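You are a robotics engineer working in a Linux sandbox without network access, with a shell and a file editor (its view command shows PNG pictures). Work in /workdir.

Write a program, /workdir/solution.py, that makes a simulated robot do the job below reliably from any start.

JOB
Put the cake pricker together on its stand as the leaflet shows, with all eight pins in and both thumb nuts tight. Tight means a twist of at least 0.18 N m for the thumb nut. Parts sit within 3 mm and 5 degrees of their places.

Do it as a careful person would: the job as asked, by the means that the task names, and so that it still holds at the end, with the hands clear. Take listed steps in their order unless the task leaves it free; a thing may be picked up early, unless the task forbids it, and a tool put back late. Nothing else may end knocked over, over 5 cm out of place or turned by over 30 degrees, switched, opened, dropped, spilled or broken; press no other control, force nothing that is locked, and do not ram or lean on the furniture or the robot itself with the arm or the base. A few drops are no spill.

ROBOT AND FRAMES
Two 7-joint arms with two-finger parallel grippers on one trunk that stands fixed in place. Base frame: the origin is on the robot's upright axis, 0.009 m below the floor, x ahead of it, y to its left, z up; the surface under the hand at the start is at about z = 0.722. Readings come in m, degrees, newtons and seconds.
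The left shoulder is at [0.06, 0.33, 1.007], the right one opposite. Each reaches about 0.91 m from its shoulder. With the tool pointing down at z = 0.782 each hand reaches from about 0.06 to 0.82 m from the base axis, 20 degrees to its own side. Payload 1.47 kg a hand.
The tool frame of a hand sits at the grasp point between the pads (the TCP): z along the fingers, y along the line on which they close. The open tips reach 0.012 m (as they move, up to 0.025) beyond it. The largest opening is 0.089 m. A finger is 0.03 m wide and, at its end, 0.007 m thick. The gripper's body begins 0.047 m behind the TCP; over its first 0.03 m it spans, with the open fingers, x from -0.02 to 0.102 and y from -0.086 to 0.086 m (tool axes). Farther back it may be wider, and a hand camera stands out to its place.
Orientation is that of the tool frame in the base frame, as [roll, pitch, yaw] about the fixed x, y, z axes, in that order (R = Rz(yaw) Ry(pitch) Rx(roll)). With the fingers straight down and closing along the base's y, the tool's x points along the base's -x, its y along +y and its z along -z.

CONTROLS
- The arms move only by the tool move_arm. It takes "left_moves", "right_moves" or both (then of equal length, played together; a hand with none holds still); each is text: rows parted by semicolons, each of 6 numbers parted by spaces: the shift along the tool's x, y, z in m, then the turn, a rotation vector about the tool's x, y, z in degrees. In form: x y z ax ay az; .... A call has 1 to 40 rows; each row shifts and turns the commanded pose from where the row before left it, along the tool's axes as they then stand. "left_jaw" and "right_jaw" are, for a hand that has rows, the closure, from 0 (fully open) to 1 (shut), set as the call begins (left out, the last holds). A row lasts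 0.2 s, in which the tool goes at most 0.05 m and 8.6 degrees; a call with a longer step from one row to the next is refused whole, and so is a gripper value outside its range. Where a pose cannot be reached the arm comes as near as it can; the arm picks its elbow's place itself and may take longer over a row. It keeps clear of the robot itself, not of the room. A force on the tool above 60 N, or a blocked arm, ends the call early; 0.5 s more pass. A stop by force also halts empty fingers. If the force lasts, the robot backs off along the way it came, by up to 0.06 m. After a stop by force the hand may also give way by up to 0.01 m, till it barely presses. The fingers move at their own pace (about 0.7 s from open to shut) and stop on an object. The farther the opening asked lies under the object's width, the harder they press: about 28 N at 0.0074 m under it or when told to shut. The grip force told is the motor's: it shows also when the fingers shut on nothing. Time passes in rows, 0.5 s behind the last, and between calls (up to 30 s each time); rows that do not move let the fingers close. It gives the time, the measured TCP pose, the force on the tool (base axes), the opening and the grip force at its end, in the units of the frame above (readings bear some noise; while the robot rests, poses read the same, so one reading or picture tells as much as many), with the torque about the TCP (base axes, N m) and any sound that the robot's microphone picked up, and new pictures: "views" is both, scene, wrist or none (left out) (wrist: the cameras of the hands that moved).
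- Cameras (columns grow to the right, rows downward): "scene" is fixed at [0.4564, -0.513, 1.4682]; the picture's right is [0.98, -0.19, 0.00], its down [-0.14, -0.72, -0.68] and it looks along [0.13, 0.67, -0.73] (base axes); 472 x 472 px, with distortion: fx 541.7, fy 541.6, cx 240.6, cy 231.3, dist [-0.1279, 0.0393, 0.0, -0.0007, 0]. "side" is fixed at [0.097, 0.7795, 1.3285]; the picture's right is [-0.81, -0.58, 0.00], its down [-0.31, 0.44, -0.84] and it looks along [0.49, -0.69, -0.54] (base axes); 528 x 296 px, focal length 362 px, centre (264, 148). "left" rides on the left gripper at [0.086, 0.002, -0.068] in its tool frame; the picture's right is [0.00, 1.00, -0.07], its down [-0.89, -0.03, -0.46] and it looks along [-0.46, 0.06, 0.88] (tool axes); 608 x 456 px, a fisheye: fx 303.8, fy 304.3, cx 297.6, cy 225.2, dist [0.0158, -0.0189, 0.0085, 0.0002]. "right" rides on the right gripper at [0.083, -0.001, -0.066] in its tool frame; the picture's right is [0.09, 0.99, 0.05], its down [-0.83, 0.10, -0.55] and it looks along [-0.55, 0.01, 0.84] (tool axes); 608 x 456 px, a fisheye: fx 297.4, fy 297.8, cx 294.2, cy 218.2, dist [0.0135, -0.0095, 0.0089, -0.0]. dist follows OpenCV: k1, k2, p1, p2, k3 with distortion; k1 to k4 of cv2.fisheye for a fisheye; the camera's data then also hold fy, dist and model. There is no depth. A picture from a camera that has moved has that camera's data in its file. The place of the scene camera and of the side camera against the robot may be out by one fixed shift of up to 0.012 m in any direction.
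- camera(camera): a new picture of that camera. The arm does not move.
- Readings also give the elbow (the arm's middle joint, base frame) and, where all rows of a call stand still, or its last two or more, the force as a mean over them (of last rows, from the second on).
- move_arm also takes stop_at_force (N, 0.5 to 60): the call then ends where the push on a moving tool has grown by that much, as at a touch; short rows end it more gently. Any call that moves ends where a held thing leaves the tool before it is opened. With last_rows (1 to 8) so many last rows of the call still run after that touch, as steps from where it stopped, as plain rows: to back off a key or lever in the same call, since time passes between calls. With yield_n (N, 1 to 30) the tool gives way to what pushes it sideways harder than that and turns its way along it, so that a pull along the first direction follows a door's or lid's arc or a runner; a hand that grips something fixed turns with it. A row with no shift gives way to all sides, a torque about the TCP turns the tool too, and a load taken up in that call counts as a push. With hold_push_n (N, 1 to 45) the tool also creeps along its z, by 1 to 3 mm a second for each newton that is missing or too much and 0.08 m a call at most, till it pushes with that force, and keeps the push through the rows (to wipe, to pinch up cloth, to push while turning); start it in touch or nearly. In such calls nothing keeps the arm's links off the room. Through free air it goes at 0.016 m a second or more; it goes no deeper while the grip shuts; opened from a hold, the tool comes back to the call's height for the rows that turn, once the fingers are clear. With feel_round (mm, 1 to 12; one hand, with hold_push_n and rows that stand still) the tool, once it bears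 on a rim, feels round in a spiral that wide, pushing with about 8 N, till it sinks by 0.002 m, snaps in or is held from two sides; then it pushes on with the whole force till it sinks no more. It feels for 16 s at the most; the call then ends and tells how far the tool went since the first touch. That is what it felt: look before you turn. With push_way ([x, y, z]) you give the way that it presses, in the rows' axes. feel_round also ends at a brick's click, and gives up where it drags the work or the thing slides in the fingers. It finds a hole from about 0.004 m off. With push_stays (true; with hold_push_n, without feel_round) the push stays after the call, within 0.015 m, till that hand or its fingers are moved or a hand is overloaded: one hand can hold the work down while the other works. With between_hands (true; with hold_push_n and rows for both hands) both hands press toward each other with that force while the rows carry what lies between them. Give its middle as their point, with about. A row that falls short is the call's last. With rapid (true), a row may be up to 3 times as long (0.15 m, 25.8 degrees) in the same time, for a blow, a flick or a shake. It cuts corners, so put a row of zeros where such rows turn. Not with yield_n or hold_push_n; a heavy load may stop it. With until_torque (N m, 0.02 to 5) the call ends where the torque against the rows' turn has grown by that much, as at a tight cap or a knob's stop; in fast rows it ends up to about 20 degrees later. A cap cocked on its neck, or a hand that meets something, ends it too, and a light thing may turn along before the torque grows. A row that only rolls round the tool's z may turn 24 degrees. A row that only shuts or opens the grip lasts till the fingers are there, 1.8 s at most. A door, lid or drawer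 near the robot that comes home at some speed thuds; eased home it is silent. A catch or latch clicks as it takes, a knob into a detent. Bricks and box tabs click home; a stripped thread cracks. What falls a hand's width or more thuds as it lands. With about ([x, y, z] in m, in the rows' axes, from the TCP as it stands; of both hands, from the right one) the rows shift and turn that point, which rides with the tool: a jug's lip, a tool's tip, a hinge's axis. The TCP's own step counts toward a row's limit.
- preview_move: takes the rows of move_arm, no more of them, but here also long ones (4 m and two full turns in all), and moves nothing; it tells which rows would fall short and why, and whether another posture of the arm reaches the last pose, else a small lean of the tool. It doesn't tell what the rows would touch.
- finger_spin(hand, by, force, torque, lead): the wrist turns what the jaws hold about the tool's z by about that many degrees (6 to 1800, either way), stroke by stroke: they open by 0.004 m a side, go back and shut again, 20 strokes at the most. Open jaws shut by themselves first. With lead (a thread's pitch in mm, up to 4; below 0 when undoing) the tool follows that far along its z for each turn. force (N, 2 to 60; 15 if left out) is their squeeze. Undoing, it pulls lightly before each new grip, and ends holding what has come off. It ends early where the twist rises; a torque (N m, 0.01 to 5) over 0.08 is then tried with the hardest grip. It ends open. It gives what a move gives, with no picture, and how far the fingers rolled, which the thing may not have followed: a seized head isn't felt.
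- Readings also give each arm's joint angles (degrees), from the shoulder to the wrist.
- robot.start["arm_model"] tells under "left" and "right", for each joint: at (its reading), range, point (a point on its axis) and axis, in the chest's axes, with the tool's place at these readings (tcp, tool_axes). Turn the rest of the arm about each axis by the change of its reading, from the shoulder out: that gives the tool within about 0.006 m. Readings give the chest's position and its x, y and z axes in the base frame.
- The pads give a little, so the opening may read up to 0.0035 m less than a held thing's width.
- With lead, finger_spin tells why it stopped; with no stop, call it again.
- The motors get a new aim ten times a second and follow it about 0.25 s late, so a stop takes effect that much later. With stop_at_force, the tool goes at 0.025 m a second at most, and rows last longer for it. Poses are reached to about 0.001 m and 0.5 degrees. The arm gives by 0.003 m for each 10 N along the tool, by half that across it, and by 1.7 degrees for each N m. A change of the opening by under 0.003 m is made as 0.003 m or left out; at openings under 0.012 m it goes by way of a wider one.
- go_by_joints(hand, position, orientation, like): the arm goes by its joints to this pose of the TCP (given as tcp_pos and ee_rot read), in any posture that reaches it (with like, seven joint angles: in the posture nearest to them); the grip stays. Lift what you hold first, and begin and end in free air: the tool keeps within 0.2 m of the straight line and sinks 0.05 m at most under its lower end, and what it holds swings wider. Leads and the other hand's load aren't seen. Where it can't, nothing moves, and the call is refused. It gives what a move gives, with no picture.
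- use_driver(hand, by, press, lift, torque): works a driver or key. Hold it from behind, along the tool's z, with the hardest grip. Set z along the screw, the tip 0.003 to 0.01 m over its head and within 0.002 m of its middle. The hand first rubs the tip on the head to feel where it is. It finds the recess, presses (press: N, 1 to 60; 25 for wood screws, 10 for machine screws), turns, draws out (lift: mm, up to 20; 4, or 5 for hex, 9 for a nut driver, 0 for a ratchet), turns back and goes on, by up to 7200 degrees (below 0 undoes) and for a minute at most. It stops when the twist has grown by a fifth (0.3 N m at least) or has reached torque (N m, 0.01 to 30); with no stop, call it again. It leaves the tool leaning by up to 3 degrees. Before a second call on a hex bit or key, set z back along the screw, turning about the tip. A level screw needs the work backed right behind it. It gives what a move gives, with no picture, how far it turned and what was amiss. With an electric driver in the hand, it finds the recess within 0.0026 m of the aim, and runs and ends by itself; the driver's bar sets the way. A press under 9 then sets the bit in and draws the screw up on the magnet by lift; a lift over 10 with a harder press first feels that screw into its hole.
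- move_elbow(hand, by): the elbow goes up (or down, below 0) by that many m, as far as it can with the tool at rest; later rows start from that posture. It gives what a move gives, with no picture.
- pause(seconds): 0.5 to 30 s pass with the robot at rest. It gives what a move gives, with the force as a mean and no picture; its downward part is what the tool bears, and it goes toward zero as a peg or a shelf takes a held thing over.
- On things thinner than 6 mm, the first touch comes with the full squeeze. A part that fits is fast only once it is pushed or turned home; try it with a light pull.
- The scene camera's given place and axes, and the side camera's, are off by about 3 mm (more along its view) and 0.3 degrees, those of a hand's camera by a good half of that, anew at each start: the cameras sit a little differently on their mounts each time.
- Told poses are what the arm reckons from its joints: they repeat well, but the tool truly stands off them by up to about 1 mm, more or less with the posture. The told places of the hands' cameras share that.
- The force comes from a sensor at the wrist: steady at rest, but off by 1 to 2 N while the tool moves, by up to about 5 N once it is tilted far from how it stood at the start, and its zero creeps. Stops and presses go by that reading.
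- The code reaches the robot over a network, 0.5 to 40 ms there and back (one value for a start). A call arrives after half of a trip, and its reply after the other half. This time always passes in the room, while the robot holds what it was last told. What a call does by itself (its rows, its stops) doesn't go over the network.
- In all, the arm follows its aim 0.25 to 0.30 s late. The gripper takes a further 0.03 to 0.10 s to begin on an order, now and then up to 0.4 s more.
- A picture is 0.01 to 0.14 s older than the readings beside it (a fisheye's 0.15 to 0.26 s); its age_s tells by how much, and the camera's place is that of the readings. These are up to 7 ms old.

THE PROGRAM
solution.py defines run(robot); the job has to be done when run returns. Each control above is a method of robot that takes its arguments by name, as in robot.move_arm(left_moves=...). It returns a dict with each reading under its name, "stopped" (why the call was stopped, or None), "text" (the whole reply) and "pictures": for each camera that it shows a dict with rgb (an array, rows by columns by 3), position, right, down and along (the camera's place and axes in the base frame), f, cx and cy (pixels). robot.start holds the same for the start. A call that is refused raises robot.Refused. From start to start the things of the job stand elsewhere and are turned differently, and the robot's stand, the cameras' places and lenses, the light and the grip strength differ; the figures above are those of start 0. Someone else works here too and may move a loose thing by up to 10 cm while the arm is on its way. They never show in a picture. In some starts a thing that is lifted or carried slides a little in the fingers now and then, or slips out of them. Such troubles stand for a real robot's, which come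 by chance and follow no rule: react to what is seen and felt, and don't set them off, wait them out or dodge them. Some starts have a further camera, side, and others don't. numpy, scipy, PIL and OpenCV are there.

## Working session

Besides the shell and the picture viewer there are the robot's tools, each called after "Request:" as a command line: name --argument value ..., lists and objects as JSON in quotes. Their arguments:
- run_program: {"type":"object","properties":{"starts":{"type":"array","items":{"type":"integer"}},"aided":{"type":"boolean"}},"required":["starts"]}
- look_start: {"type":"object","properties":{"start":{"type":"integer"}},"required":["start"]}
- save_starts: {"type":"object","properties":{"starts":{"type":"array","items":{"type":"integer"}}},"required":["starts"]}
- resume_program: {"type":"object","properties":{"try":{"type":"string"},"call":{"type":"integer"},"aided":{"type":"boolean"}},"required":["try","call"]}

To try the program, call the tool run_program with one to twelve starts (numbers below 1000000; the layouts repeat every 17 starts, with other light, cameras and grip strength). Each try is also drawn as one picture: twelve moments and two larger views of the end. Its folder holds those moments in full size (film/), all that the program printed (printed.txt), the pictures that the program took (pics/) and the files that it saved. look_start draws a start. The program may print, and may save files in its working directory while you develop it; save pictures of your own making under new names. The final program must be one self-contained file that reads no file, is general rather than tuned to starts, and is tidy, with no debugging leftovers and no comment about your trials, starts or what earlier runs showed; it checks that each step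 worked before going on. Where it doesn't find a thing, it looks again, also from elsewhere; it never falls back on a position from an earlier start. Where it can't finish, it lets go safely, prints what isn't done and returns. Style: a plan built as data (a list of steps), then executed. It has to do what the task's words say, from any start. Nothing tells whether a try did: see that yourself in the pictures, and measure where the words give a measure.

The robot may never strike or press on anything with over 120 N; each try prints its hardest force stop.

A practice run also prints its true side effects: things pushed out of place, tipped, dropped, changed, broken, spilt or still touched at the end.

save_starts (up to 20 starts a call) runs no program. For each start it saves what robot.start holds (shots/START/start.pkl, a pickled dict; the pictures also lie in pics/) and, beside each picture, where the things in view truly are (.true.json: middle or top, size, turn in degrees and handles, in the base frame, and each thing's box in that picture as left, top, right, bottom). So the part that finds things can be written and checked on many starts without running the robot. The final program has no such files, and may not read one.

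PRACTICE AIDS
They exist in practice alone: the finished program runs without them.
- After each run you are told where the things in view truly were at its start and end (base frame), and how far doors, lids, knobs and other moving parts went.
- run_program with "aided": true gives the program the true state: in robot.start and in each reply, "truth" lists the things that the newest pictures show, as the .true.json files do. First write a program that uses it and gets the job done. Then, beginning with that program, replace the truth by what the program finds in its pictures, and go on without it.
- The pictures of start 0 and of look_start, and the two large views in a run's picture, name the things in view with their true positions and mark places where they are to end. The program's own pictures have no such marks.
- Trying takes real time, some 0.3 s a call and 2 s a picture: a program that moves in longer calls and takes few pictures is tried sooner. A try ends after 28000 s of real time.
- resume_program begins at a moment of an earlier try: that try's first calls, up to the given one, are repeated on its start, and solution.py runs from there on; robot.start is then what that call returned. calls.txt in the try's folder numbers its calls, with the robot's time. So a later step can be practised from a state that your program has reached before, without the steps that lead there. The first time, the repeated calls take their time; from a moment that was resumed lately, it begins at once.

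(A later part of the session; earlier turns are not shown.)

```bash
cd /workdir; wc src/*.py; cat src/00_head.py src/10_parts.py src/20_view.py
```

```text
  149   573  4575 src/00_head.py
   51   353  2153 src/10_parts.py
  321  1938 15699 src/20_view.py
  252  1782 13460 src/30_find.py
  225  1131 10181 src/40_hand.py
  271  1692 14234 src/50_job.py
  512  3304 28047 src/60_steps.py
   47   227  1970 src/70_plan.py
 1828 11000 90319 total
"""Assemble the cake pricker on its stand: plate, eight pins, cover and two thumb nuts.

The parts are found with the hand cameras by fitting their known proportions to the pictures.
The job is a list of steps (see make_plan); each step is checked before the next begins.
"""
import itertools
from collections import namedtuple
from contextlib import suppress
from copy import copy
from functools import cache, cached_property, partial

import cv2
import numpy as np
from scipy import ndimage
from scipy.optimize import linear_sum_assignment
from scipy.spatial.transform import Rotation

MM = 0.001
UP = np.array([0.0, 0.0, 1.0])
FLAT = np.array([1.0, 1.0, 0.0])


class Setback(Exception):
    """A step did not go as expected; it may be tried again after a new look."""


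class OutOfReach(Setback):
    """An arm stopped short of a pose without touching anything."""


# ---------------------------------------------------------------- geometry

def norm(v):
    return np.linalg.norm(v, axis=-1)


def unit(v):
    v = np.asarray(v, float)
    return v / (norm(v)[..., None] + 1e-12)


def wrap(angle, period=360.0):
    return (angle + period / 2) % period - period / 2


def bearing(v):
    return np.degrees(np.arctan2(v[1], v[0]))


def toward(heading):
    return np.array([np.cos(np.radians(heading)), np.sin(np.radians(heading)), 0.0])


def turn(axis, angle):
    return Rotation.from_rotvec(unit(axis) * angle, degrees=True).as_matrix()


def turn_vector(matrix):
    return Rotation.from_matrix(matrix).as_rotvec(degrees=True)


def angle_between(a, b):
    return np.degrees(np.arccos(np.clip((unit(a) * unit(b)).sum(-1), -1, 1)))


def turn_onto(a, b):
    """The least rotation that turns one direction into another."""
    return turn(np.cross(a, b), angle_between(a, b))


class Pose:
    """Place and axes of a tool or part, and the part's size against its nominal one."""

    def __init__(self, place, axes=None, size=(1.0, 1.0, 1.0)):
        self.place = np.array(place, float)
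        self.axes = np.eye(3) if axes is None else np.array(axes, float)
        self.size = np.array(size, float)

    def at(self, points):
        return self.place + (np.asarray(points, float) * self.size) @ self.axes.T

    def local(self, points):
        return (np.asarray(points, float) - self.place) @ self.axes / self.size

    def shifted(self, by):
        return Pose(self.place + by, self.axes, self.size)

    def raised(self, by):
        return self.shifted(UP * by)

    def backed(self, by):
        return self.shifted(-self.axes[:, 2] * by)

    def turned(self, rotation, about=None):
        about = self.place if about is None else about
        return Pose(about + rotation @ (self.place - about), rotation @ self.axes, self.size)

    def carried(self, old, new):
        """Where this pose goes when it is fixed to a frame that moves from old to new."""
        return self.turned(new.axes @ old.axes.T, old.place).shifted(new.place - old.place)

    @property
    def heading(self):
        return bearing(self.axes[:, 0])

    @property
    def tilt(self):
        return angle_between(self.axes[:, 2], UP)


ORIGIN = Pose((0, 0, 0))


def box(xs, ys, zs):
    return np.array(list(itertools.product(xs, ys, zs)), float) * MM


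def cylinder(radius, zs):
    return np.array([radius * toward(a) + z * UP for z in zs for a in range(0, 360, 15)]) * MM


def clearance(points, obstacles):
    """The least distance from points to obstacles, each a pose and a box; negative inside one."""
    least = np.inf
    for pose, corners in obstacles:
        local = pose.local(points)
        outside = np.maximum(corners.min(0) - local, local - corners.max(0))
        least = min(least, (norm(np.maximum(outside, 0)) + np.minimum(outside.max(1), 0)).min())
    return least


def cheapest(options):
    """The option, a tuple that begins with its cost, that costs least."""
    return min(options, key=lambda option: option[0])


def distinct(points, apart):
    """The points without those that lie close to an earlier one."""
    return [point for k, point in enumerate(points) if all(norm(point - other) > apart for other in points[:k])]


def search_pattern(pitch, length, breadth):
    """Level offsets on a honeycomb within an ellipse of these half axes (mm), likeliest first."""
    grid = np.array([(i + j % 2 / 2, j * 0.87, 0) for i in range(-9, 10) for j in range(-9, 10)]) * pitch
    spread = np.hypot(grid[:, 0] / length, grid[:, 1] / breadth)
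    order = np.argsort(spread, kind="stable")
    return grid[order][spread[order] <= 1] * MM


# ---------------------------------------------------------------- the parts' proportions
# Figures are nominal millimetres; the true width and height scales are measured in each run.

Shape = namedtuple("Shape", "colour solids screens roughness", defaults=((), 0.0))

STAND_TOP = 58 * MM
STAND = Shape("teal", [box((side * 77, side * 89), (-27.7, 27.7), (-51.6, -0.3)) for side in (-1, 1)])
DOWEL_HEIGHT = 13 * MM

PLATE_THICKNESS = 8 * MM
PLATE_WIDTH = 56 * MM
PLATE = Shape("white", [box((-92, 92), (-28, 28), (-8, 0))])
PIN_HOLES = box((45, 15, -15, -45), (-17, 17), (0,))
BACK_ROW, FRONT_ROW = (0, 2, 4, 6), (1, 3, 5, 7)
DOWEL_HOLES = box((83, -83), (0,), (0,))
STUDS = box((68, -68), (0,), (0,))
STUD_HEIGHT = 25 * MM

HEAD_WIDTH = 11 * MM
HEAD_HEIGHT = 10 * MM
SHAFT_LENGTH = 48 * MM
LYING_SLOPE = -4.8
HEAD = Shape("red", [cylinder(5.4, (-4.75, 4.75))])
SHAFT = box((0,), (0,), range(-55, 6, 10))
BLOCK = box((-75, 75), (-40, 40), (-100, -5))
BLOCK_HOLES = box((-60, -20, 20, 60), (-25, 25), (0,))

COVER_THICKNESS = 5 * MM
KNOB_WIDTH = 38 * MM
KNOB = np.vstack([cylinder(21, (17, 38)), cylinder(14, (0, 44))])
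COVER = Shape("teal", [box((-78, 78), (-27.9, 27.9), (-5.2, 0))], screens=[KNOB])

NUT_WIDTH = 25 * MM
NUT_HEIGHT = 15 * MM
NUT = Shape("dark", [cylinder(12.6, (-11.3, -0.3))], roughness=0.6 * MM)
NUT_MIDDLE = np.array([0, 0, -5.8 * MM])
NUT_COLLAR = cylinder(6.5, (-15, -11))

# Heights of the upper faces of the mounted parts above the top of the stand.
PLATE_LEVEL = PLATE_THICKNESS
COVER_LEVEL = PLATE_LEVEL + HEAD_HEIGHT + COVER_THICKNESS

# Room taken up, from the top of the stand: by its foot, plate, cheeks and studs; by a pin; by the cover; by a nut.
STAND_ROOM = [box((-94, 94), (-50, 50), (-90, -52)), box((-92, 92), (-28, 28), (-1, 9)),
              *(box((side * 77, side * 89), (-28, 28), (-90, 0)) for side in (-1, 1)),
              *(box((side * 63, side * 86), (-5, 5), (0, 33)) for side in (-1, 1))]
PIN_ROOM = [box((-6, 6), (-6, 6), (0, 19)), box((-10, 10), (-4, 4), (-40, 0))]
COVER_ROOM = [box((-81, 81), (-28, 28), (0, 23)), box((-19, 19), (-19, 19), (0, 65))]
NUT_ROOM = box((-13, 13), (-13, 13), (0, 39))


# ---------------------------------------------------------------- pictures

def tip_reach(width):
    """How far the finger tips stand beyond the TCP at this opening."""
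    return np.interp(width / MM, (0, 11, 27, 40, 55, 70, 80, 89),
                     (25.0, 25.4, 25.3, 24.3, 22.3, 18.9, 15.8, 12.5)) * MM


def sample(image, px):
    """Values of an image at fractional pixels (an array whose last axis is column, row)."""
    if image.ndim == 3:
        return np.stack([sample(image[..., i], px) for i in range(image.shape[2])], -1)
    return ndimage.map_coordinates(image, [px[..., 1], px[..., 0]], order=1, mode="nearest")


def disc(diameter):
    side = int(diameter) | 1
    return cv2.getStructuringElement(cv2.MORPH_ELLIPSE, (side, side))


class View:
    """One fisheye picture of a hand camera, with the hand's pose and opening at that moment."""

    def __init__(self, picture, tool, width):
        self.rgb = np.asarray(picture["rgb"], np.float32)
        self.picture, self.tool, self.width = picture, tool, width
        self.place = np.array(picture["position"], float)
        left, _, right = np.linalg.svd(np.array([picture[k] for k in ("right", "down", "along")], float).T)
        self.axes = left @ right
        self.focal = np.array([picture["f"], picture.get("fy", picture["f"])], float)
        self.centre = np.array([picture["cx"], picture["cy"]], float)
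        self.lens = np.append(np.array(picture["dist"], float)[3::-1], 1.0)

    def corrected(self, mount, gains):
        """The same view with the camera's mount error and colour cast taken out."""
        view = View(self.picture, self.tool, self.width)
        view.place = view.place + self.tool.axes @ mount
        view.rgb = np.minimum(view.rgb * gains, 255 * gains.min())
        return view

    def project(self, points):
        q = (np.asarray(points, float) - self.place) @ self.axes
        across = norm(q[..., :2]) + 1e-12
        angle = np.arctan2(across, q[..., 2])
        spread = angle * np.polyval(self.lens, np.minimum(angle, 1.4) ** 2) / across
        return q[..., :2] * spread[..., None] * self.focal + self.centre

    def rays(self, px):
        m = (np.asarray(px, float) - self.centre) / self.focal
        angle = bent = norm(m) + 1e-12
        for _ in range(6):
            angle = bent / np.polyval(self.lens, angle ** 2)
        local = np.concatenate([m * (np.sin(angle) / bent)[..., None], np.cos(angle)[..., None]], -1)
        return local @ self.axes.T

    def on_plane(self, px, point, normal=UP):
        rays = self.rays(px)
        return self.place + rays * (((point - self.place) @ normal) / (rays @ normal))[..., None]

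    def pixel_size(self, point):
        return norm(point - self.place) / self.focal[0]

    def outline(self, corners):
        """Indices of the corners of a convex solid that make up its silhouette."""
        q = (corners - self.place) @ self.axes
        flat = (q[:, :2] / np.maximum(q[:, 2:], 0.1 * norm(q)[:, None]) * 1000).astype(np.float32)
        return cv2.convexHull(flat, returnPoints=False).ravel()

    def paint(self, mask, corners, value):
        ring = corners[self.outline(corners)]
        dense = np.linspace(ring, np.roll(ring, -1, 0), 6, endpoint=False, axis=1).reshape(-1, 3)
        cv2.fillPoly(mask, [np.round(self.project(dense)).astype(np.int32)], value)

    @cached_property
    def free(self):
        """Mask of the pixels that show the room, not the gripper or the lens's dark rim."""
        mask = np.zeros(self.rgb.shape[:2], np.uint8)
        cv2.circle(mask, tuple(int(c) for c in self.centre), int(self.focal[0] * 0.99), 1, -1)
        mask[[0, 1, -2, -1]] = 0
        mask[:, [0, 1, -2, -1]] = 0
        gap, tip = self.width / 2 / MM - 0.8, tip_reach(self.width) / MM
        for side in (-1, 1):
            for outer, back, front in ((8.5, 14, 0.5), (15, 45, 11), (65, 60, 33)):
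                part = box((-15, 16), (side * gap, side * (gap + outer)), (tip - back, tip - front))
                self.paint(mask, self.tool.at(part), 0)
        self.paint(mask, self.tool.at(box((-20, 24), (-70, 70), (-70, -42))), 0)
        return mask

    def hide(self, corners):
        """Leave out what lies behind a solid, such as a part in the hand."""
        self.paint(self.free, corners, 0)

    def without(self, solids):
        """The same view with what lies behind some solids left out."""
        view = copy(self)
        view.free = self.free.copy()
        for corners in solids:
            view.hide(corners)
        return view

    def is_free(self, px, screens=()):
        mask = self.free.copy() if screens else self.free
        for corners in screens:
            self.paint(mask, corners, 0)
        return sample(mask, np.round(np.atleast_2d(px))) > 0

    def sees(self, points):
        return self.is_free(self.project(points))

    @cached_property
    def smooth(self):
        return cv2.GaussianBlur(self.rgb, (0, 0), 0.7)

    @cached_property
    def grey(self):
        return self.smooth.mean(2)

    # The colour maps are positive where a pixel has that colour.
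    @cached_property
    def red(self):
        r, g, b = cv2.split(self.smooth)
        return np.minimum(r - 2 * g + b, 1.5 * (r - b)) / (np.minimum(r + g + b, 220) + 30) - 0.19

    @cached_property
    def teal(self):
        r, g, b = cv2.split(self.smooth)
        return np.minimum(g - r, 1.5 * (b - r)) / (np.minimum(g + r, 140) + 20) - 0.17

    @cached_property
    def dark(self):
        value = 1.5 * self.smooth.max(2) - 0.5 * self.smooth.min(2)
        level = np.median(self.grey[self.free > 0])
        around = cv2.morphologyEx(self.smooth.max(2), cv2.MORPH_CLOSE, np.ones((111, 111), np.uint8))
        return 0.4 * np.log((0.21 * (level + around) + 20) / (value + 20))

    def blobs(self, colour, least=12, level=0.0):
        """Centre pixels of the patches of one colour, and the angles that their radii subtend."""
        mask = ((getattr(self, colour) > level) & (self.free > 0)).astype(np.uint8)
        mask = cv2.morphologyEx(mask, cv2.MORPH_OPEN, disc(3))
        _, _, stats, centres = cv2.connectedComponentsWithStats(mask)
        keep = stats[1:, cv2.CC_STAT_AREA] >= least
        px, area = centres[1:][keep], stats[1:, cv2.CC_STAT_AREA][keep]
        area = area * np.sinc(norm((px - self.centre) / self.focal) / np.pi)
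        return px, np.sqrt(area / np.pi) / self.focal[0]

    def spots(self, diameter):
        """Centre pixels of small round dark spots of about this diameter, and the colour round them."""
        ground = cv2.morphologyEx(self.grey, cv2.MORPH_CLOSE, disc(2 * diameter + 4))
        depth = (ground - self.grey) / (ground + 10) * self.free
        peak = cv2.dilate(depth, disc(diameter + 4))
        weight = np.clip((depth / (peak + 1e-6) - 0.3) / 0.3, 0, 1) * (peak > 0.2) * (depth > 0.08)
        labels, count = ndimage.label(weight > 0)
        index = np.arange(1, count + 1)
        area = ndimage.sum(weight, labels, index) / (np.pi / 4 * (diameter ** 2 + 4))
        index = index[(area > 0.2) & (area < 4)]
        if not len(index):
            return np.zeros((0, 2)), np.zeros((0, 3))
        px = np.array(ndimage.center_of_mass(weight, labels, index))[:, ::-1]
        ring = px[:, None] + np.array([toward(a)[:2] for a in range(0, 360, 30)]) * (diameter + 1.5)
        darkest = np.percentile(sample(self.grey, ring), 20, axis=1)
        keep = sample(self.grey, px) < 0.85 * darkest
        return px[keep], np.median(sample(self.smooth, ring), axis=1)[keep]

    def sharpen_edges(self, px, normals, span=3.0):
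        """Move edge pixels along their normals to where the colour is halfway between both sides."""
        steps = np.arange(-span, span + 0.01, 0.25)
        profile = sample(self.rgb, px[:, None] + normals[:, None] * steps[:, None])
        inner, outer = profile[:, :3].mean(1), profile[:, -3:].mean(1)
        contrast = norm(inner - outer)
        share = np.einsum("nsc,nc->ns", profile - outer[:, None], inner - outer) / (contrast[:, None] ** 2 + 1)
        shift = np.clip(2 * share - 0.5, 0, 1).sum(1) * 0.25 - span - 0.125
        return px + normals * np.where(contrast > 12, shift, 0)[:, None], contrast

    def find_edges(self, colour, px, normals, reach):
        """The pixel along each outward normal, within reach, at which the colour ends most clearly."""
        steps = np.arange(-reach - 2, reach + 2.01, 0.5)
        level = sample(getattr(self, colour), px[:, None] + normals[:, None] * steps[:, None])
        ends = (level[:, :-8] > -0.08) * np.where(level[:, 8:] < 0.04, 1.0, 0.5 * (colour == "dark"))
        fall = (level[:, 2:-6] - level[:, 6:-2]) * ends * (1 - 0.4 * np.abs(steps[4:-4]) / reach)
        edges = px + normals * steps[4:-4][fall.argmax(1)][:, None]
        found = (fall.max(1) > 0.04) & self.is_free(edges + 2 * normals)
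        return self.sharpen_edges(edges, normals)[0], found


# ---------------------------------------------------------------- fitting parts to pictures

Sighting = namedtuple("Sighting", "view points px normals")


def freedom(xy=0.05, z=0.0, tilt=0.0, yaw=0.0, wide=0.0, tall=0.0):
    """How far a fit may move a pose: metres, degrees and shares of its size; zero holds it."""
    return np.array([xy, xy, z, tilt, tilt, yaw, wide, tall])


def nudged(pose, by):
    rotation = Rotation.from_rotvec(by[3:6], degrees=True).as_matrix()
    return Pose(pose.place + by[:3], rotation @ pose.axes, pose.size + by[[6, 6, 7]])


def misfit(pose, sightings):
    return np.concatenate([((s.view.project(pose.at(s.points)) - s.px) * s.normals).sum(1) for s in sightings])


def adjust(guess, sightings, free, slack=1.0, begin=None):
    """Robust least squares of a pose; slack is the misfit (pixels) from which a sighting counts less."""
    ways = np.diag(free)[free > 0]
    x = np.zeros(len(ways)) if begin is None else begin
    for step in range(7):
        error = misfit(nudged(guess, x @ ways), sightings)
        slope = np.array([misfit(nudged(guess, x @ ways + 1e-4 * w), sightings) - error for w in ways]) / 1e-4
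        weight = 2 / (1 + (error / (slack * max(1, 4 - step))) ** 2) ** 2 / max(1.0, slack) ** 2
        x = x - np.linalg.solve((slope * weight) @ slope.T + np.eye(len(x)), (slope * weight) @ error + x)
    return nudged(guess, x @ ways), x


def silhouette(view, shape, pose):
    """Points of a shape that lie on its outline in a view, with their pixels and outward normals."""
    parts = []
    for solid in shape.solids:
        ring = solid[view.outline(pose.at(solid))]
        ring = np.vstack([ring, ring[:1]])
        length = np.append(0, np.cumsum(norm(np.diff(view.project(pose.at(ring)), axis=0))))
        count = int(np.clip(length[-1] / 3, 24, 120))
        along = (np.arange(count) + 0.5) * length[-1] / count
        points, ahead = (np.stack([np.interp(along + d, length, c) for c in ring.T], -1) for d in (0, 0.05))
        px = view.project(pose.at(points))
        normals = unit((view.project(pose.at(ahead)) - px)[:, ::-1] * (1, -1))
        outward = np.sign(((px - px.mean(0)) * normals).sum())
        parts.append((points, px, normals * outward))
    points, px, normals = (np.vstack(p) for p in zip(*parts))
    shown = view.is_free(px, [pose.at(screen) for screen in shape.screens]) & view.is_free(px + 2 * normals)
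    return points[shown], px[shown], normals[shown]


def fit_outline(shape, guess, views, free, doubt=6 * MM):
    """Fit a shape's outline to the views; gives the pose and the share of the outline that agrees."""
    pose, x, agreed = guess, None, 0.0
    for share in (1, 1, 0.5, 0.25, 0.1):
        sightings, shown, finest = [], 0, np.inf
        for view in views:
            points, px, normals = silhouette(view, shape, pose)
            if len(points):
                finest = min(finest, view.pixel_size(pose.place))
                reach = max(3.0, (share * doubt + 2 * shape.roughness) / view.pixel_size(pose.place))
                edges, found = view.find_edges(shape.colour, px, normals, reach)
                found &= view.is_free(edges, [pose.at(screen) for screen in shape.screens])
                sightings.append(Sighting(view, points[found], edges[found], normals[found]))
                shown += len(points)
        if sum(len(s.px) for s in sightings) < 8:
            return guess, 0.0
        rough = shape.roughness / finest
        pose, x = adjust(guess, sightings, free, max(1.2, 0.4 * share * doubt / finest) + 2 * rough, x)
        agreed = (np.abs(misfit(pose, sightings)) < 1.5 + rough).sum() / shown
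    return pose, agreed


def point_sighting(view, points, px):
    normals = np.tile(np.eye(2), (len(px), 1))
    return Sighting(view, np.repeat(points, 2, 0), np.repeat(px, 2, 0), normals)


def pair_up(expected, seen, limit):
    """Indices of the expected and the seen points that are each other's nearest within a limit."""
    if not len(seen) or not len(expected):
        return np.zeros(0, int), np.zeros(0, int)
    distance = norm(expected[:, None] - seen[None])
    nearest = distance.argmin(1)
    mutual = distance.argmin(0)[nearest] == np.arange(len(expected))
    index = np.flatnonzero((distance.min(1) < limit) & mutual)
    return index, nearest[index]


def finger_edges(width):
    """Points on the edges that the open fingers show to their camera, with the edges' directions."""
    points, ways = [], []
    for side in (-1, 1):
        y = width / 2 / MM - 0.3
        for start, end, count in (((-13.4, y, -18.3), (-13.4, y, 4.7), 10), ((-8.4, y, 9.7), (11.6, y, 9.7), 8),
                                  ((16.6, y + 3, 8.8), (16.6, y + 5, 8.8), 4),
                                  ((16.6, y + 6.95, 5.8), (16.6, y + 6.95, -1.2), 5)):
            line = np.linspace(start, end, count) * (1, side, 1) * MM
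            points.append(line)
            ways.append(np.tile(side * unit(line[-1] - line[0]), (count, 1)))
    return np.vstack(points), np.vstack(ways)


def mount_error(views):
    """How far a hand camera truly sits from its told place (tool axes), judged by the open fingers."""
    grid = box(*[np.arange(-8, 8.1, 0.8)] * 3)
    score, lines = 0, []
    for view in views:
        points, ways = finger_edges(view.width)
        px = view.project(view.tool.at(points))
        normals = unit((view.project(view.tool.at(points + 0.1 * MM * ways)) - px)[:, ::-1] * (1, -1))
        trial = view.project(view.tool.at(points - grid[:, None]))
        level = np.log(view.smooth.max(2) + 15)
        rise = sample(level, trial + 1.5 * normals) - sample(level, trial - 1.5 * normals)
        score = score + np.clip(rise, -0.3, 0.9).mean(1)
        lines.append((view, points, normals))
    rough, errors = grid[score.argmax()], []
    for view, points, normals in lines:
        guess = Pose(view.tool.at(-rough), view.tool.axes)
        edges, contrast = view.sharpen_edges(view.project(guess.at(points)), normals, 4.0)
        clear = contrast > 40
        seen = Sighting(view, points[clear], edges[clear], normals[clear])
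        errors.append(-view.tool.local(adjust(guess, [seen], freedom(0.003, 0.003))[0].place))
    return np.median(errors, axis=0)


def colour_gains(views):
    """Gains that make the commonest colour of the views, the table's, grey."""
    pixels = np.vstack([view.smooth[view.free > 0][::7] for view in views])
    pixels = pixels[(pixels.min(1) > 30) & (pixels.max(1) < 250)]
    tint = pixels / pixels.mean(1, keepdims=True)
    common = np.median(tint, axis=0)
    for radius in (0.12, 0.08, 0.06):
        near = norm(tint - common) < radius
        common = tint[near].mean(0) if near.any() else common
    return (1 / common).astype(np.float32)
```

```bash
cd /workdir; cat src/30_find.py
```

```text
# ---------------------------------------------------------------- finding the parts

DARKNESS = (0.0, 0.15, -0.1)


def crossings(views, colour, least, most, level=0.0):
    """Points at which like patches of two or more views meet; least and most bound their radius."""
    marks = [(i, view.place, view.rays(px), spread) for i, view in enumerate(views)
             for px, spread in zip(*view.blobs(colour, level=level))]
    if len(marks) < 2:
        return []
    source, origin, ray, spread = (np.array(column) for column in zip(*marks))
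    options = []
    for a, b in itertools.combinations(range(len(marks)), 2):
        cosine, base = ray[a] @ ray[b], origin[b] - origin[a]
        if source[a] == source[b] or cosine > 0.985:
            continue
        point = origin[a] + ray[a] * (base @ ray[a] - cosine * (base @ ray[b])) / (1 - cosine ** 2)
        depth = ((point - origin) * ray).sum(1)
        miss = norm(origin + ray * depth[:, None] - point)
        agree = (miss < 1.5 * MM + 0.007 * depth) & (spread * depth > least) & (spread * depth < most)
        if agree[a] and agree[b]:
            options.append((miss[agree].mean() / (3 * MM) - agree.sum(), np.flatnonzero(agree)))
    points, used = [], set()
    for _, group in sorted(options, key=lambda option: option[0]):
        if used.isdisjoint(group):
            used.update(group)
            across = np.eye(3) - ray[group, :, None] * ray[group, None, :]
            points.append(np.linalg.solve(across.sum(0), np.einsum("nij,nj->i", across, origin[group])))
    return points


def find_heads(views):
    return crossings(views, "red", 4.3 * MM, 8.5 * MM)


def find_lumps(views):
    """The middles of dark things of about a thumb nut's size."""
    return distinct([point for level in DARKNESS for point in crossings(views, "dark", 8 * MM, 18 * MM, level)], 0.015)


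def match_pattern(points, pattern, stretch, limit):
    """The level pose of a flat pattern that covers most of the points, and how many it covers."""
    best, best_score = None, 0
    if len(points) < 4:
        return best, 0
    seen, model = points[:, 0] + 1j * points[:, 1], pattern[:, 0] + 1j * pattern[:, 1]
    for a, b in itertools.combinations(range(len(model)), 2):
        if abs(model[b] - model[a]) < np.abs(model).mean():
            continue
        factor = (seen[None] - seen[:, None]) / (model[b] - model[a])
        first, second = np.nonzero(np.abs(np.abs(factor) - 1) < stretch)
        if not len(first):
            continue
        factor = factor[first, second]
        middle = seen[first] - factor * model[a]
        miss = np.abs((middle[:, None] + factor[:, None] * model)[..., None] - seen).min(2) / limit
        score = np.where(miss < 1, 1 - miss / len(model), 0).sum(1)
        k = score.argmax()
        if score[k] > best_score:
            place = (middle[k].real, middle[k].imag, points[:, 2].mean())
            best, best_score = Pose(place, turn(UP, np.degrees(np.angle(factor[k]))), [abs(factor[k])] * 3), score[k]
    return best, int(np.ceil(best_score))


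def find_stand(views, height, size, free):
    """The empty stand, with its origin midway between the tops of its two cheeks."""
    best, best_share = None, 0.55
    for view in views:
        px, spread = view.blobs("teal", 60)
        places = view.on_plane(px, UP * (height - 0.43 * STAND_TOP * size[2]))
        radii = spread * norm(places - view.place)
        for a, b in itertools.combinations(places[(radii > 10 * MM) & (radii < 37 * MM)], 2):
            middle = (a + b) / 2 * FLAT + UP * height
            known = best is not None and best_share > 0.75 and norm(best.place - middle) < 0.02
            if 0.135 < norm(a - b) < 0.2 and not known:
                guess = Pose(middle, turn(UP, bearing(a - b) % 180), size)
                pose, share = fit_outline(STAND, guess, views, free, 0.015)
                if share > best_share:
                    best, best_share = pose, share
    return best


def find_cover(views, height, size, free):
    """The cover, with its origin in the middle of its upper face."""
    best, best_share = None, 0.55
    for view in views:
        mask = cv2.morphologyEx(((view.teal > 0) & (view.free > 0)).astype(np.uint8), cv2.MORPH_OPEN, disc(3))
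        contours = cv2.findContours(mask, cv2.RETR_EXTERNAL, cv2.CHAIN_APPROX_NONE)[0]
        patches = [view.on_plane(c[:, 0], UP * height)[:, :2] / MM for c in contours if cv2.contourArea(c) > 200]
        for a, b in itertools.combinations_with_replacement(patches, 2):
            middle, sides, angle = cv2.minAreaRect(np.vstack([a, b]).astype(np.float32))
            if 120 < max(sides) / size[0] < 185 and 42 < min(sides) / size[0] < 75:
                guess = Pose((*np.multiply(middle, MM), height), turn(UP, angle + 90 * (sides[0] < sides[1])), size)
                pose, share = fit_outline(COVER, guess, views, free, 0.01)
                if share > best_share:
                    best, best_share = pose, share
    return best


def plate_marks(view, place):
    """Pixels of what may be open holes of the white plate near a place, and of pin heads."""
    holes, ground = view.spots(4.4 * MM / view.pixel_size(place))
    pale = ground[:, 2] > 0.78 * ground.max(1, initial=0)
    pale &= ground[:, 0] > 0.78 * ground.max(1, initial=0)
    return holes[pale], view.blobs("red")[0]


def plate_rim(view, pose):
    """The edges at which the plate's bright upper face ends against what lies below."""
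    points, px, normals = silhouette(view, PLATE, pose)
    edges = view.sharpen_edges(px, normals)[0]
    edges, contrast = view.sharpen_edges(edges, normals, 2.5)
    brighter = sample(view.grey, edges - 2 * normals) > sample(view.grey, edges + 2 * normals)
    clear = brighter & (contrast > 25) & (points[:, 2] == 0)
    return Sighting(view, points[clear], edges[clear], normals[clear])


def match_holes(view, marks, pose, limit):
    """Pair the plate's holes with the marks: for open and for filled ones, the numbers and a sighting."""
    for points, px in zip((PIN_HOLES, PIN_HOLES + UP * HEAD_HEIGHT / 2), marks):
        index, match = pair_up(view.project(pose.at(points)), px, limit / view.pixel_size(pose.place))
        yield set(index.tolist()), point_sighting(view, points[index], px[match])


def fit_plate(guess, views, free, doubt=6 * MM):
    """Fit the plate by its holes, the heads of pins in them and its rim.

    Gives the pose, with its origin in the middle of the upper face, and the share of the holes that agree.
    """
    marks = [plate_marks(view, guess.place) for view in views]
    pose, x = guess, None
    for limit in (doubt, doubt, 2.5 * MM, 2.5 * MM):
        sightings, matched = [], set()
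        for view, seen in zip(views, marks):
            for numbers, sighting in match_holes(view, seen, pose, limit):
                sightings.append(sighting)
                matched |= numbers
            if limit < doubt and norm(view.place - pose.place) < 0.3:
                sightings.append(plate_rim(view, pose))
        if len(matched) < 4:
            return guess, 0.0
        pose, x = adjust(guess, sightings, free, 3.0 if x is None else 0.7, x)
    return pose, len(matched) / len(PIN_HOLES)


def find_plate(views, height, size, free):
    best, best_score = None, 0.9
    for view in views:
        holes, heads = plate_marks(view, view.place * FLAT + UP * (1.2 * height - 0.2 * view.place[2]))
        points = np.vstack([view.on_plane(holes, UP * height), view.on_plane(heads, UP * (height + HEAD_HEIGHT / 2))])
        points = points[np.argsort(norm(points - view.place))[:70]] * FLAT + UP * height
        found, count = match_pattern(points, np.vstack([PIN_HOLES, DOWEL_HOLES]) * size, 0.17, 3 * MM)
        if count >= 7:
            place = view.place + (found.place - view.place) / (found.size[0] if free[2] > 2 * MM else 1)
            pose, share = fit_plate(Pose(place, found.axes, size), views, free)
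            if share + 0.01 * count > best_score:
                best, best_score = pose, share + 0.01 * count
    return best


def find_shaft(views, head, headings, slopes):
    """The direction in which a thin line runs from a pin's head, and how plainly it shows."""
    ways = np.array([toward(a) * np.cos(np.radians(b)) + UP * np.sin(np.radians(b)) for a in headings for b in slopes])
    points = head + ways[:, None] * np.geomspace(8, 47, 20)[:, None] * MM
    total, count = np.zeros(len(ways)), 6
    for view in views:
        px, size = view.project(points), view.pixel_size(head)
        across = unit((px[:, -1] - px[:, 0])[:, ::-1] * (1, -1))
        steps = np.array([-2.4, -1.1, 0, 1.1, 2.4]) * MM / size + (-1, 0, 0, 0, 1)
        level = np.log(sample(view.grey, px[:, :, None] + across[:, None, None] * steps[:, None]) + 20)
        left, right = level[..., 1:4] - level[..., :1], level[..., 1:4] - level[..., 4:]
        ridge = np.sqrt(np.clip(left * right, 0, 4 * np.minimum(left ** 2, right ** 2))).mean(2)
        shown = view.is_free(px) & (norm(px - view.project(head)) * size > 0.7 * HEAD_WIDTH)
        total, count = total + (ridge / (ridge + 0.06) * shown).sum(1), count + shown.sum(1)
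    return ways[(total / count).argmax()], (total / count).max()


def find_pin(views, head, floor, size):
    """The pose of a pin whose head is at a point, with z from its point to its head; upright if no shaft shows."""
    headings = np.arange(0, 360, 1.5)
    steepest = np.degrees(np.arcsin(np.clip((head[2] - floor) / SHAFT_LENGTH, 0.1, 1)))
    way, score = find_shaft(views, head, headings, np.arange(LYING_SLOPE, -steepest, -2))
    if steepest > 80 and (score < 0.36 or angle_between(way, -UP) < 15):
        return Pose(head, None, size)
    lying_way, lying_score = find_shaft(views, head, headings, [LYING_SLOPE])
    way = way if score > 1.04 * lying_score and head[2] > floor + 9 * MM else lying_way
    return Pose(head, attitude(bearing(way), -angle_between(way, UP)), size)


def find_point(view, pin):
    """A pin in the fingers, tilted about its head to where its shaft is seen to end, and how plainly that shows."""
    head, size = view.project(pin.place), view.pixel_size(pin.place)
    ways = unit(box(range(-400, 401, 6), range(-300, 301, 6), (-1000,))) @ pin.axes.T
    ends = view.project(pin.place + ways * (HEAD_HEIGHT / 2 + SHAFT_LENGTH) * pin.size[2])
    ground = np.percentile(sample(view.grey, ends), 70)
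    fingers = cv2.morphologyEx(((view.grey < 0.42 * ground) | (view.red > 0)).astype(np.uint8), cv2.MORPH_OPEN, disc(5))
    clear = cv2.dilate(fingers, np.ones((7, 7), np.uint8)) == 0
    grey = np.where(clear, view.grey, ground).astype(np.uint8)
    thin = cv2.GaussianBlur(np.abs(view.grey - cv2.medianBlur(grey, 21)) * clear / ground, (9, 1), 1.6)
    thin /= thin + 0.05
    before, beyond = (sample(thin, ends + unit(ends - head) * side * np.arange(0.5, 7)[:, None, None]).mean(0)
                      for side in (-1, 1))
    root = head + unit(ends - head) * HEAD_WIDTH / size
    shaft = np.sort(sample(thin, np.linspace(ends, root, 12)), axis=0)[:4].mean(0)
    score = (before - beyond + shaft) * (norm(ends - head) * size > 1.1 * HEAD_WIDTH)
    return pin.turned(turn_onto(-pin.axes[:, 2], ways[score.argmax()])), score.max()


def find_nuts(views, height, size):
    """The thumb nuts on surfaces near a height, best first, with origins in their upper faces."""
    found, tried = [], []
    for view, level in itertools.product(views, DARKNESS):
        px, spread = view.blobs("dark", 60, level)
        places = view.on_plane(px, UP * (height + 10 * MM))
        ranges = norm(places - view.place)
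        for place in places[(np.abs(spread * ranges / size[0] - 14 * MM) < 5 * MM) & (ranges < 0.6)]:
            if any(norm((place - other) * FLAT) < apart for other, apart in tried):
                continue
            guess = Pose(place + UP * 5 * MM, None, size)
            pose, _ = fit_outline(NUT, guess, views, freedom(0.01, 0.006), 6 * MM)
            shares = sorted(fit_outline(NUT, pose, [v], freedom(0.5 * MM), 2 * MM)[1] for v in views)
            tried.append((place, 2 * MM))
            new = all(norm(pose.place - nut.place) > 15 * MM for _, nut in found)
            if new and shares[-1] > 0.75 and shares[-2:][0] > 0.5 and abs(pose.place[2] - guess.place[2]) < 12 * MM:
                found.append((sum(shares), pose))
                tried.append((pose.place, 15 * MM))
    return [nut for _, nut in sorted(found, key=lambda item: -item[0])]


def find_fallen_nut(views, middle, size):
    """The pose of a thumb nut that lies flat or on its rim with its middle at a point; None if it is no nut."""
    options = []
    for axes in [np.eye(3)] + [attitude(heading, 90) for heading in range(0, 360, 6)]:
        nut, shape, darkness = Pose(middle - axes @ NUT_MIDDLE, axes, size), [], []
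        for view in views:
            mask = np.zeros_like(view.free)
            view.paint(mask, middle + cylinder(19, (-10, 10)), 1)
            for solid in (*NUT.solids, NUT_COLLAR):
                view.paint(mask, nut.at(solid), 2)
            shown = mask * view.free > 0
            shape.append(mask[shown])
            darkness.append(view.dark[shown])
        options.append((-np.corrcoef(np.hstack(shape), np.hstack(darkness))[0, 1], nut))
    mismatch, nut = cheapest(options)
    return nut if mismatch < -0.7 else None


def overturned(nut):
    return nut.turned(turn(nut.axes[:, 0], 180), nut.at(NUT_MIDDLE))
```

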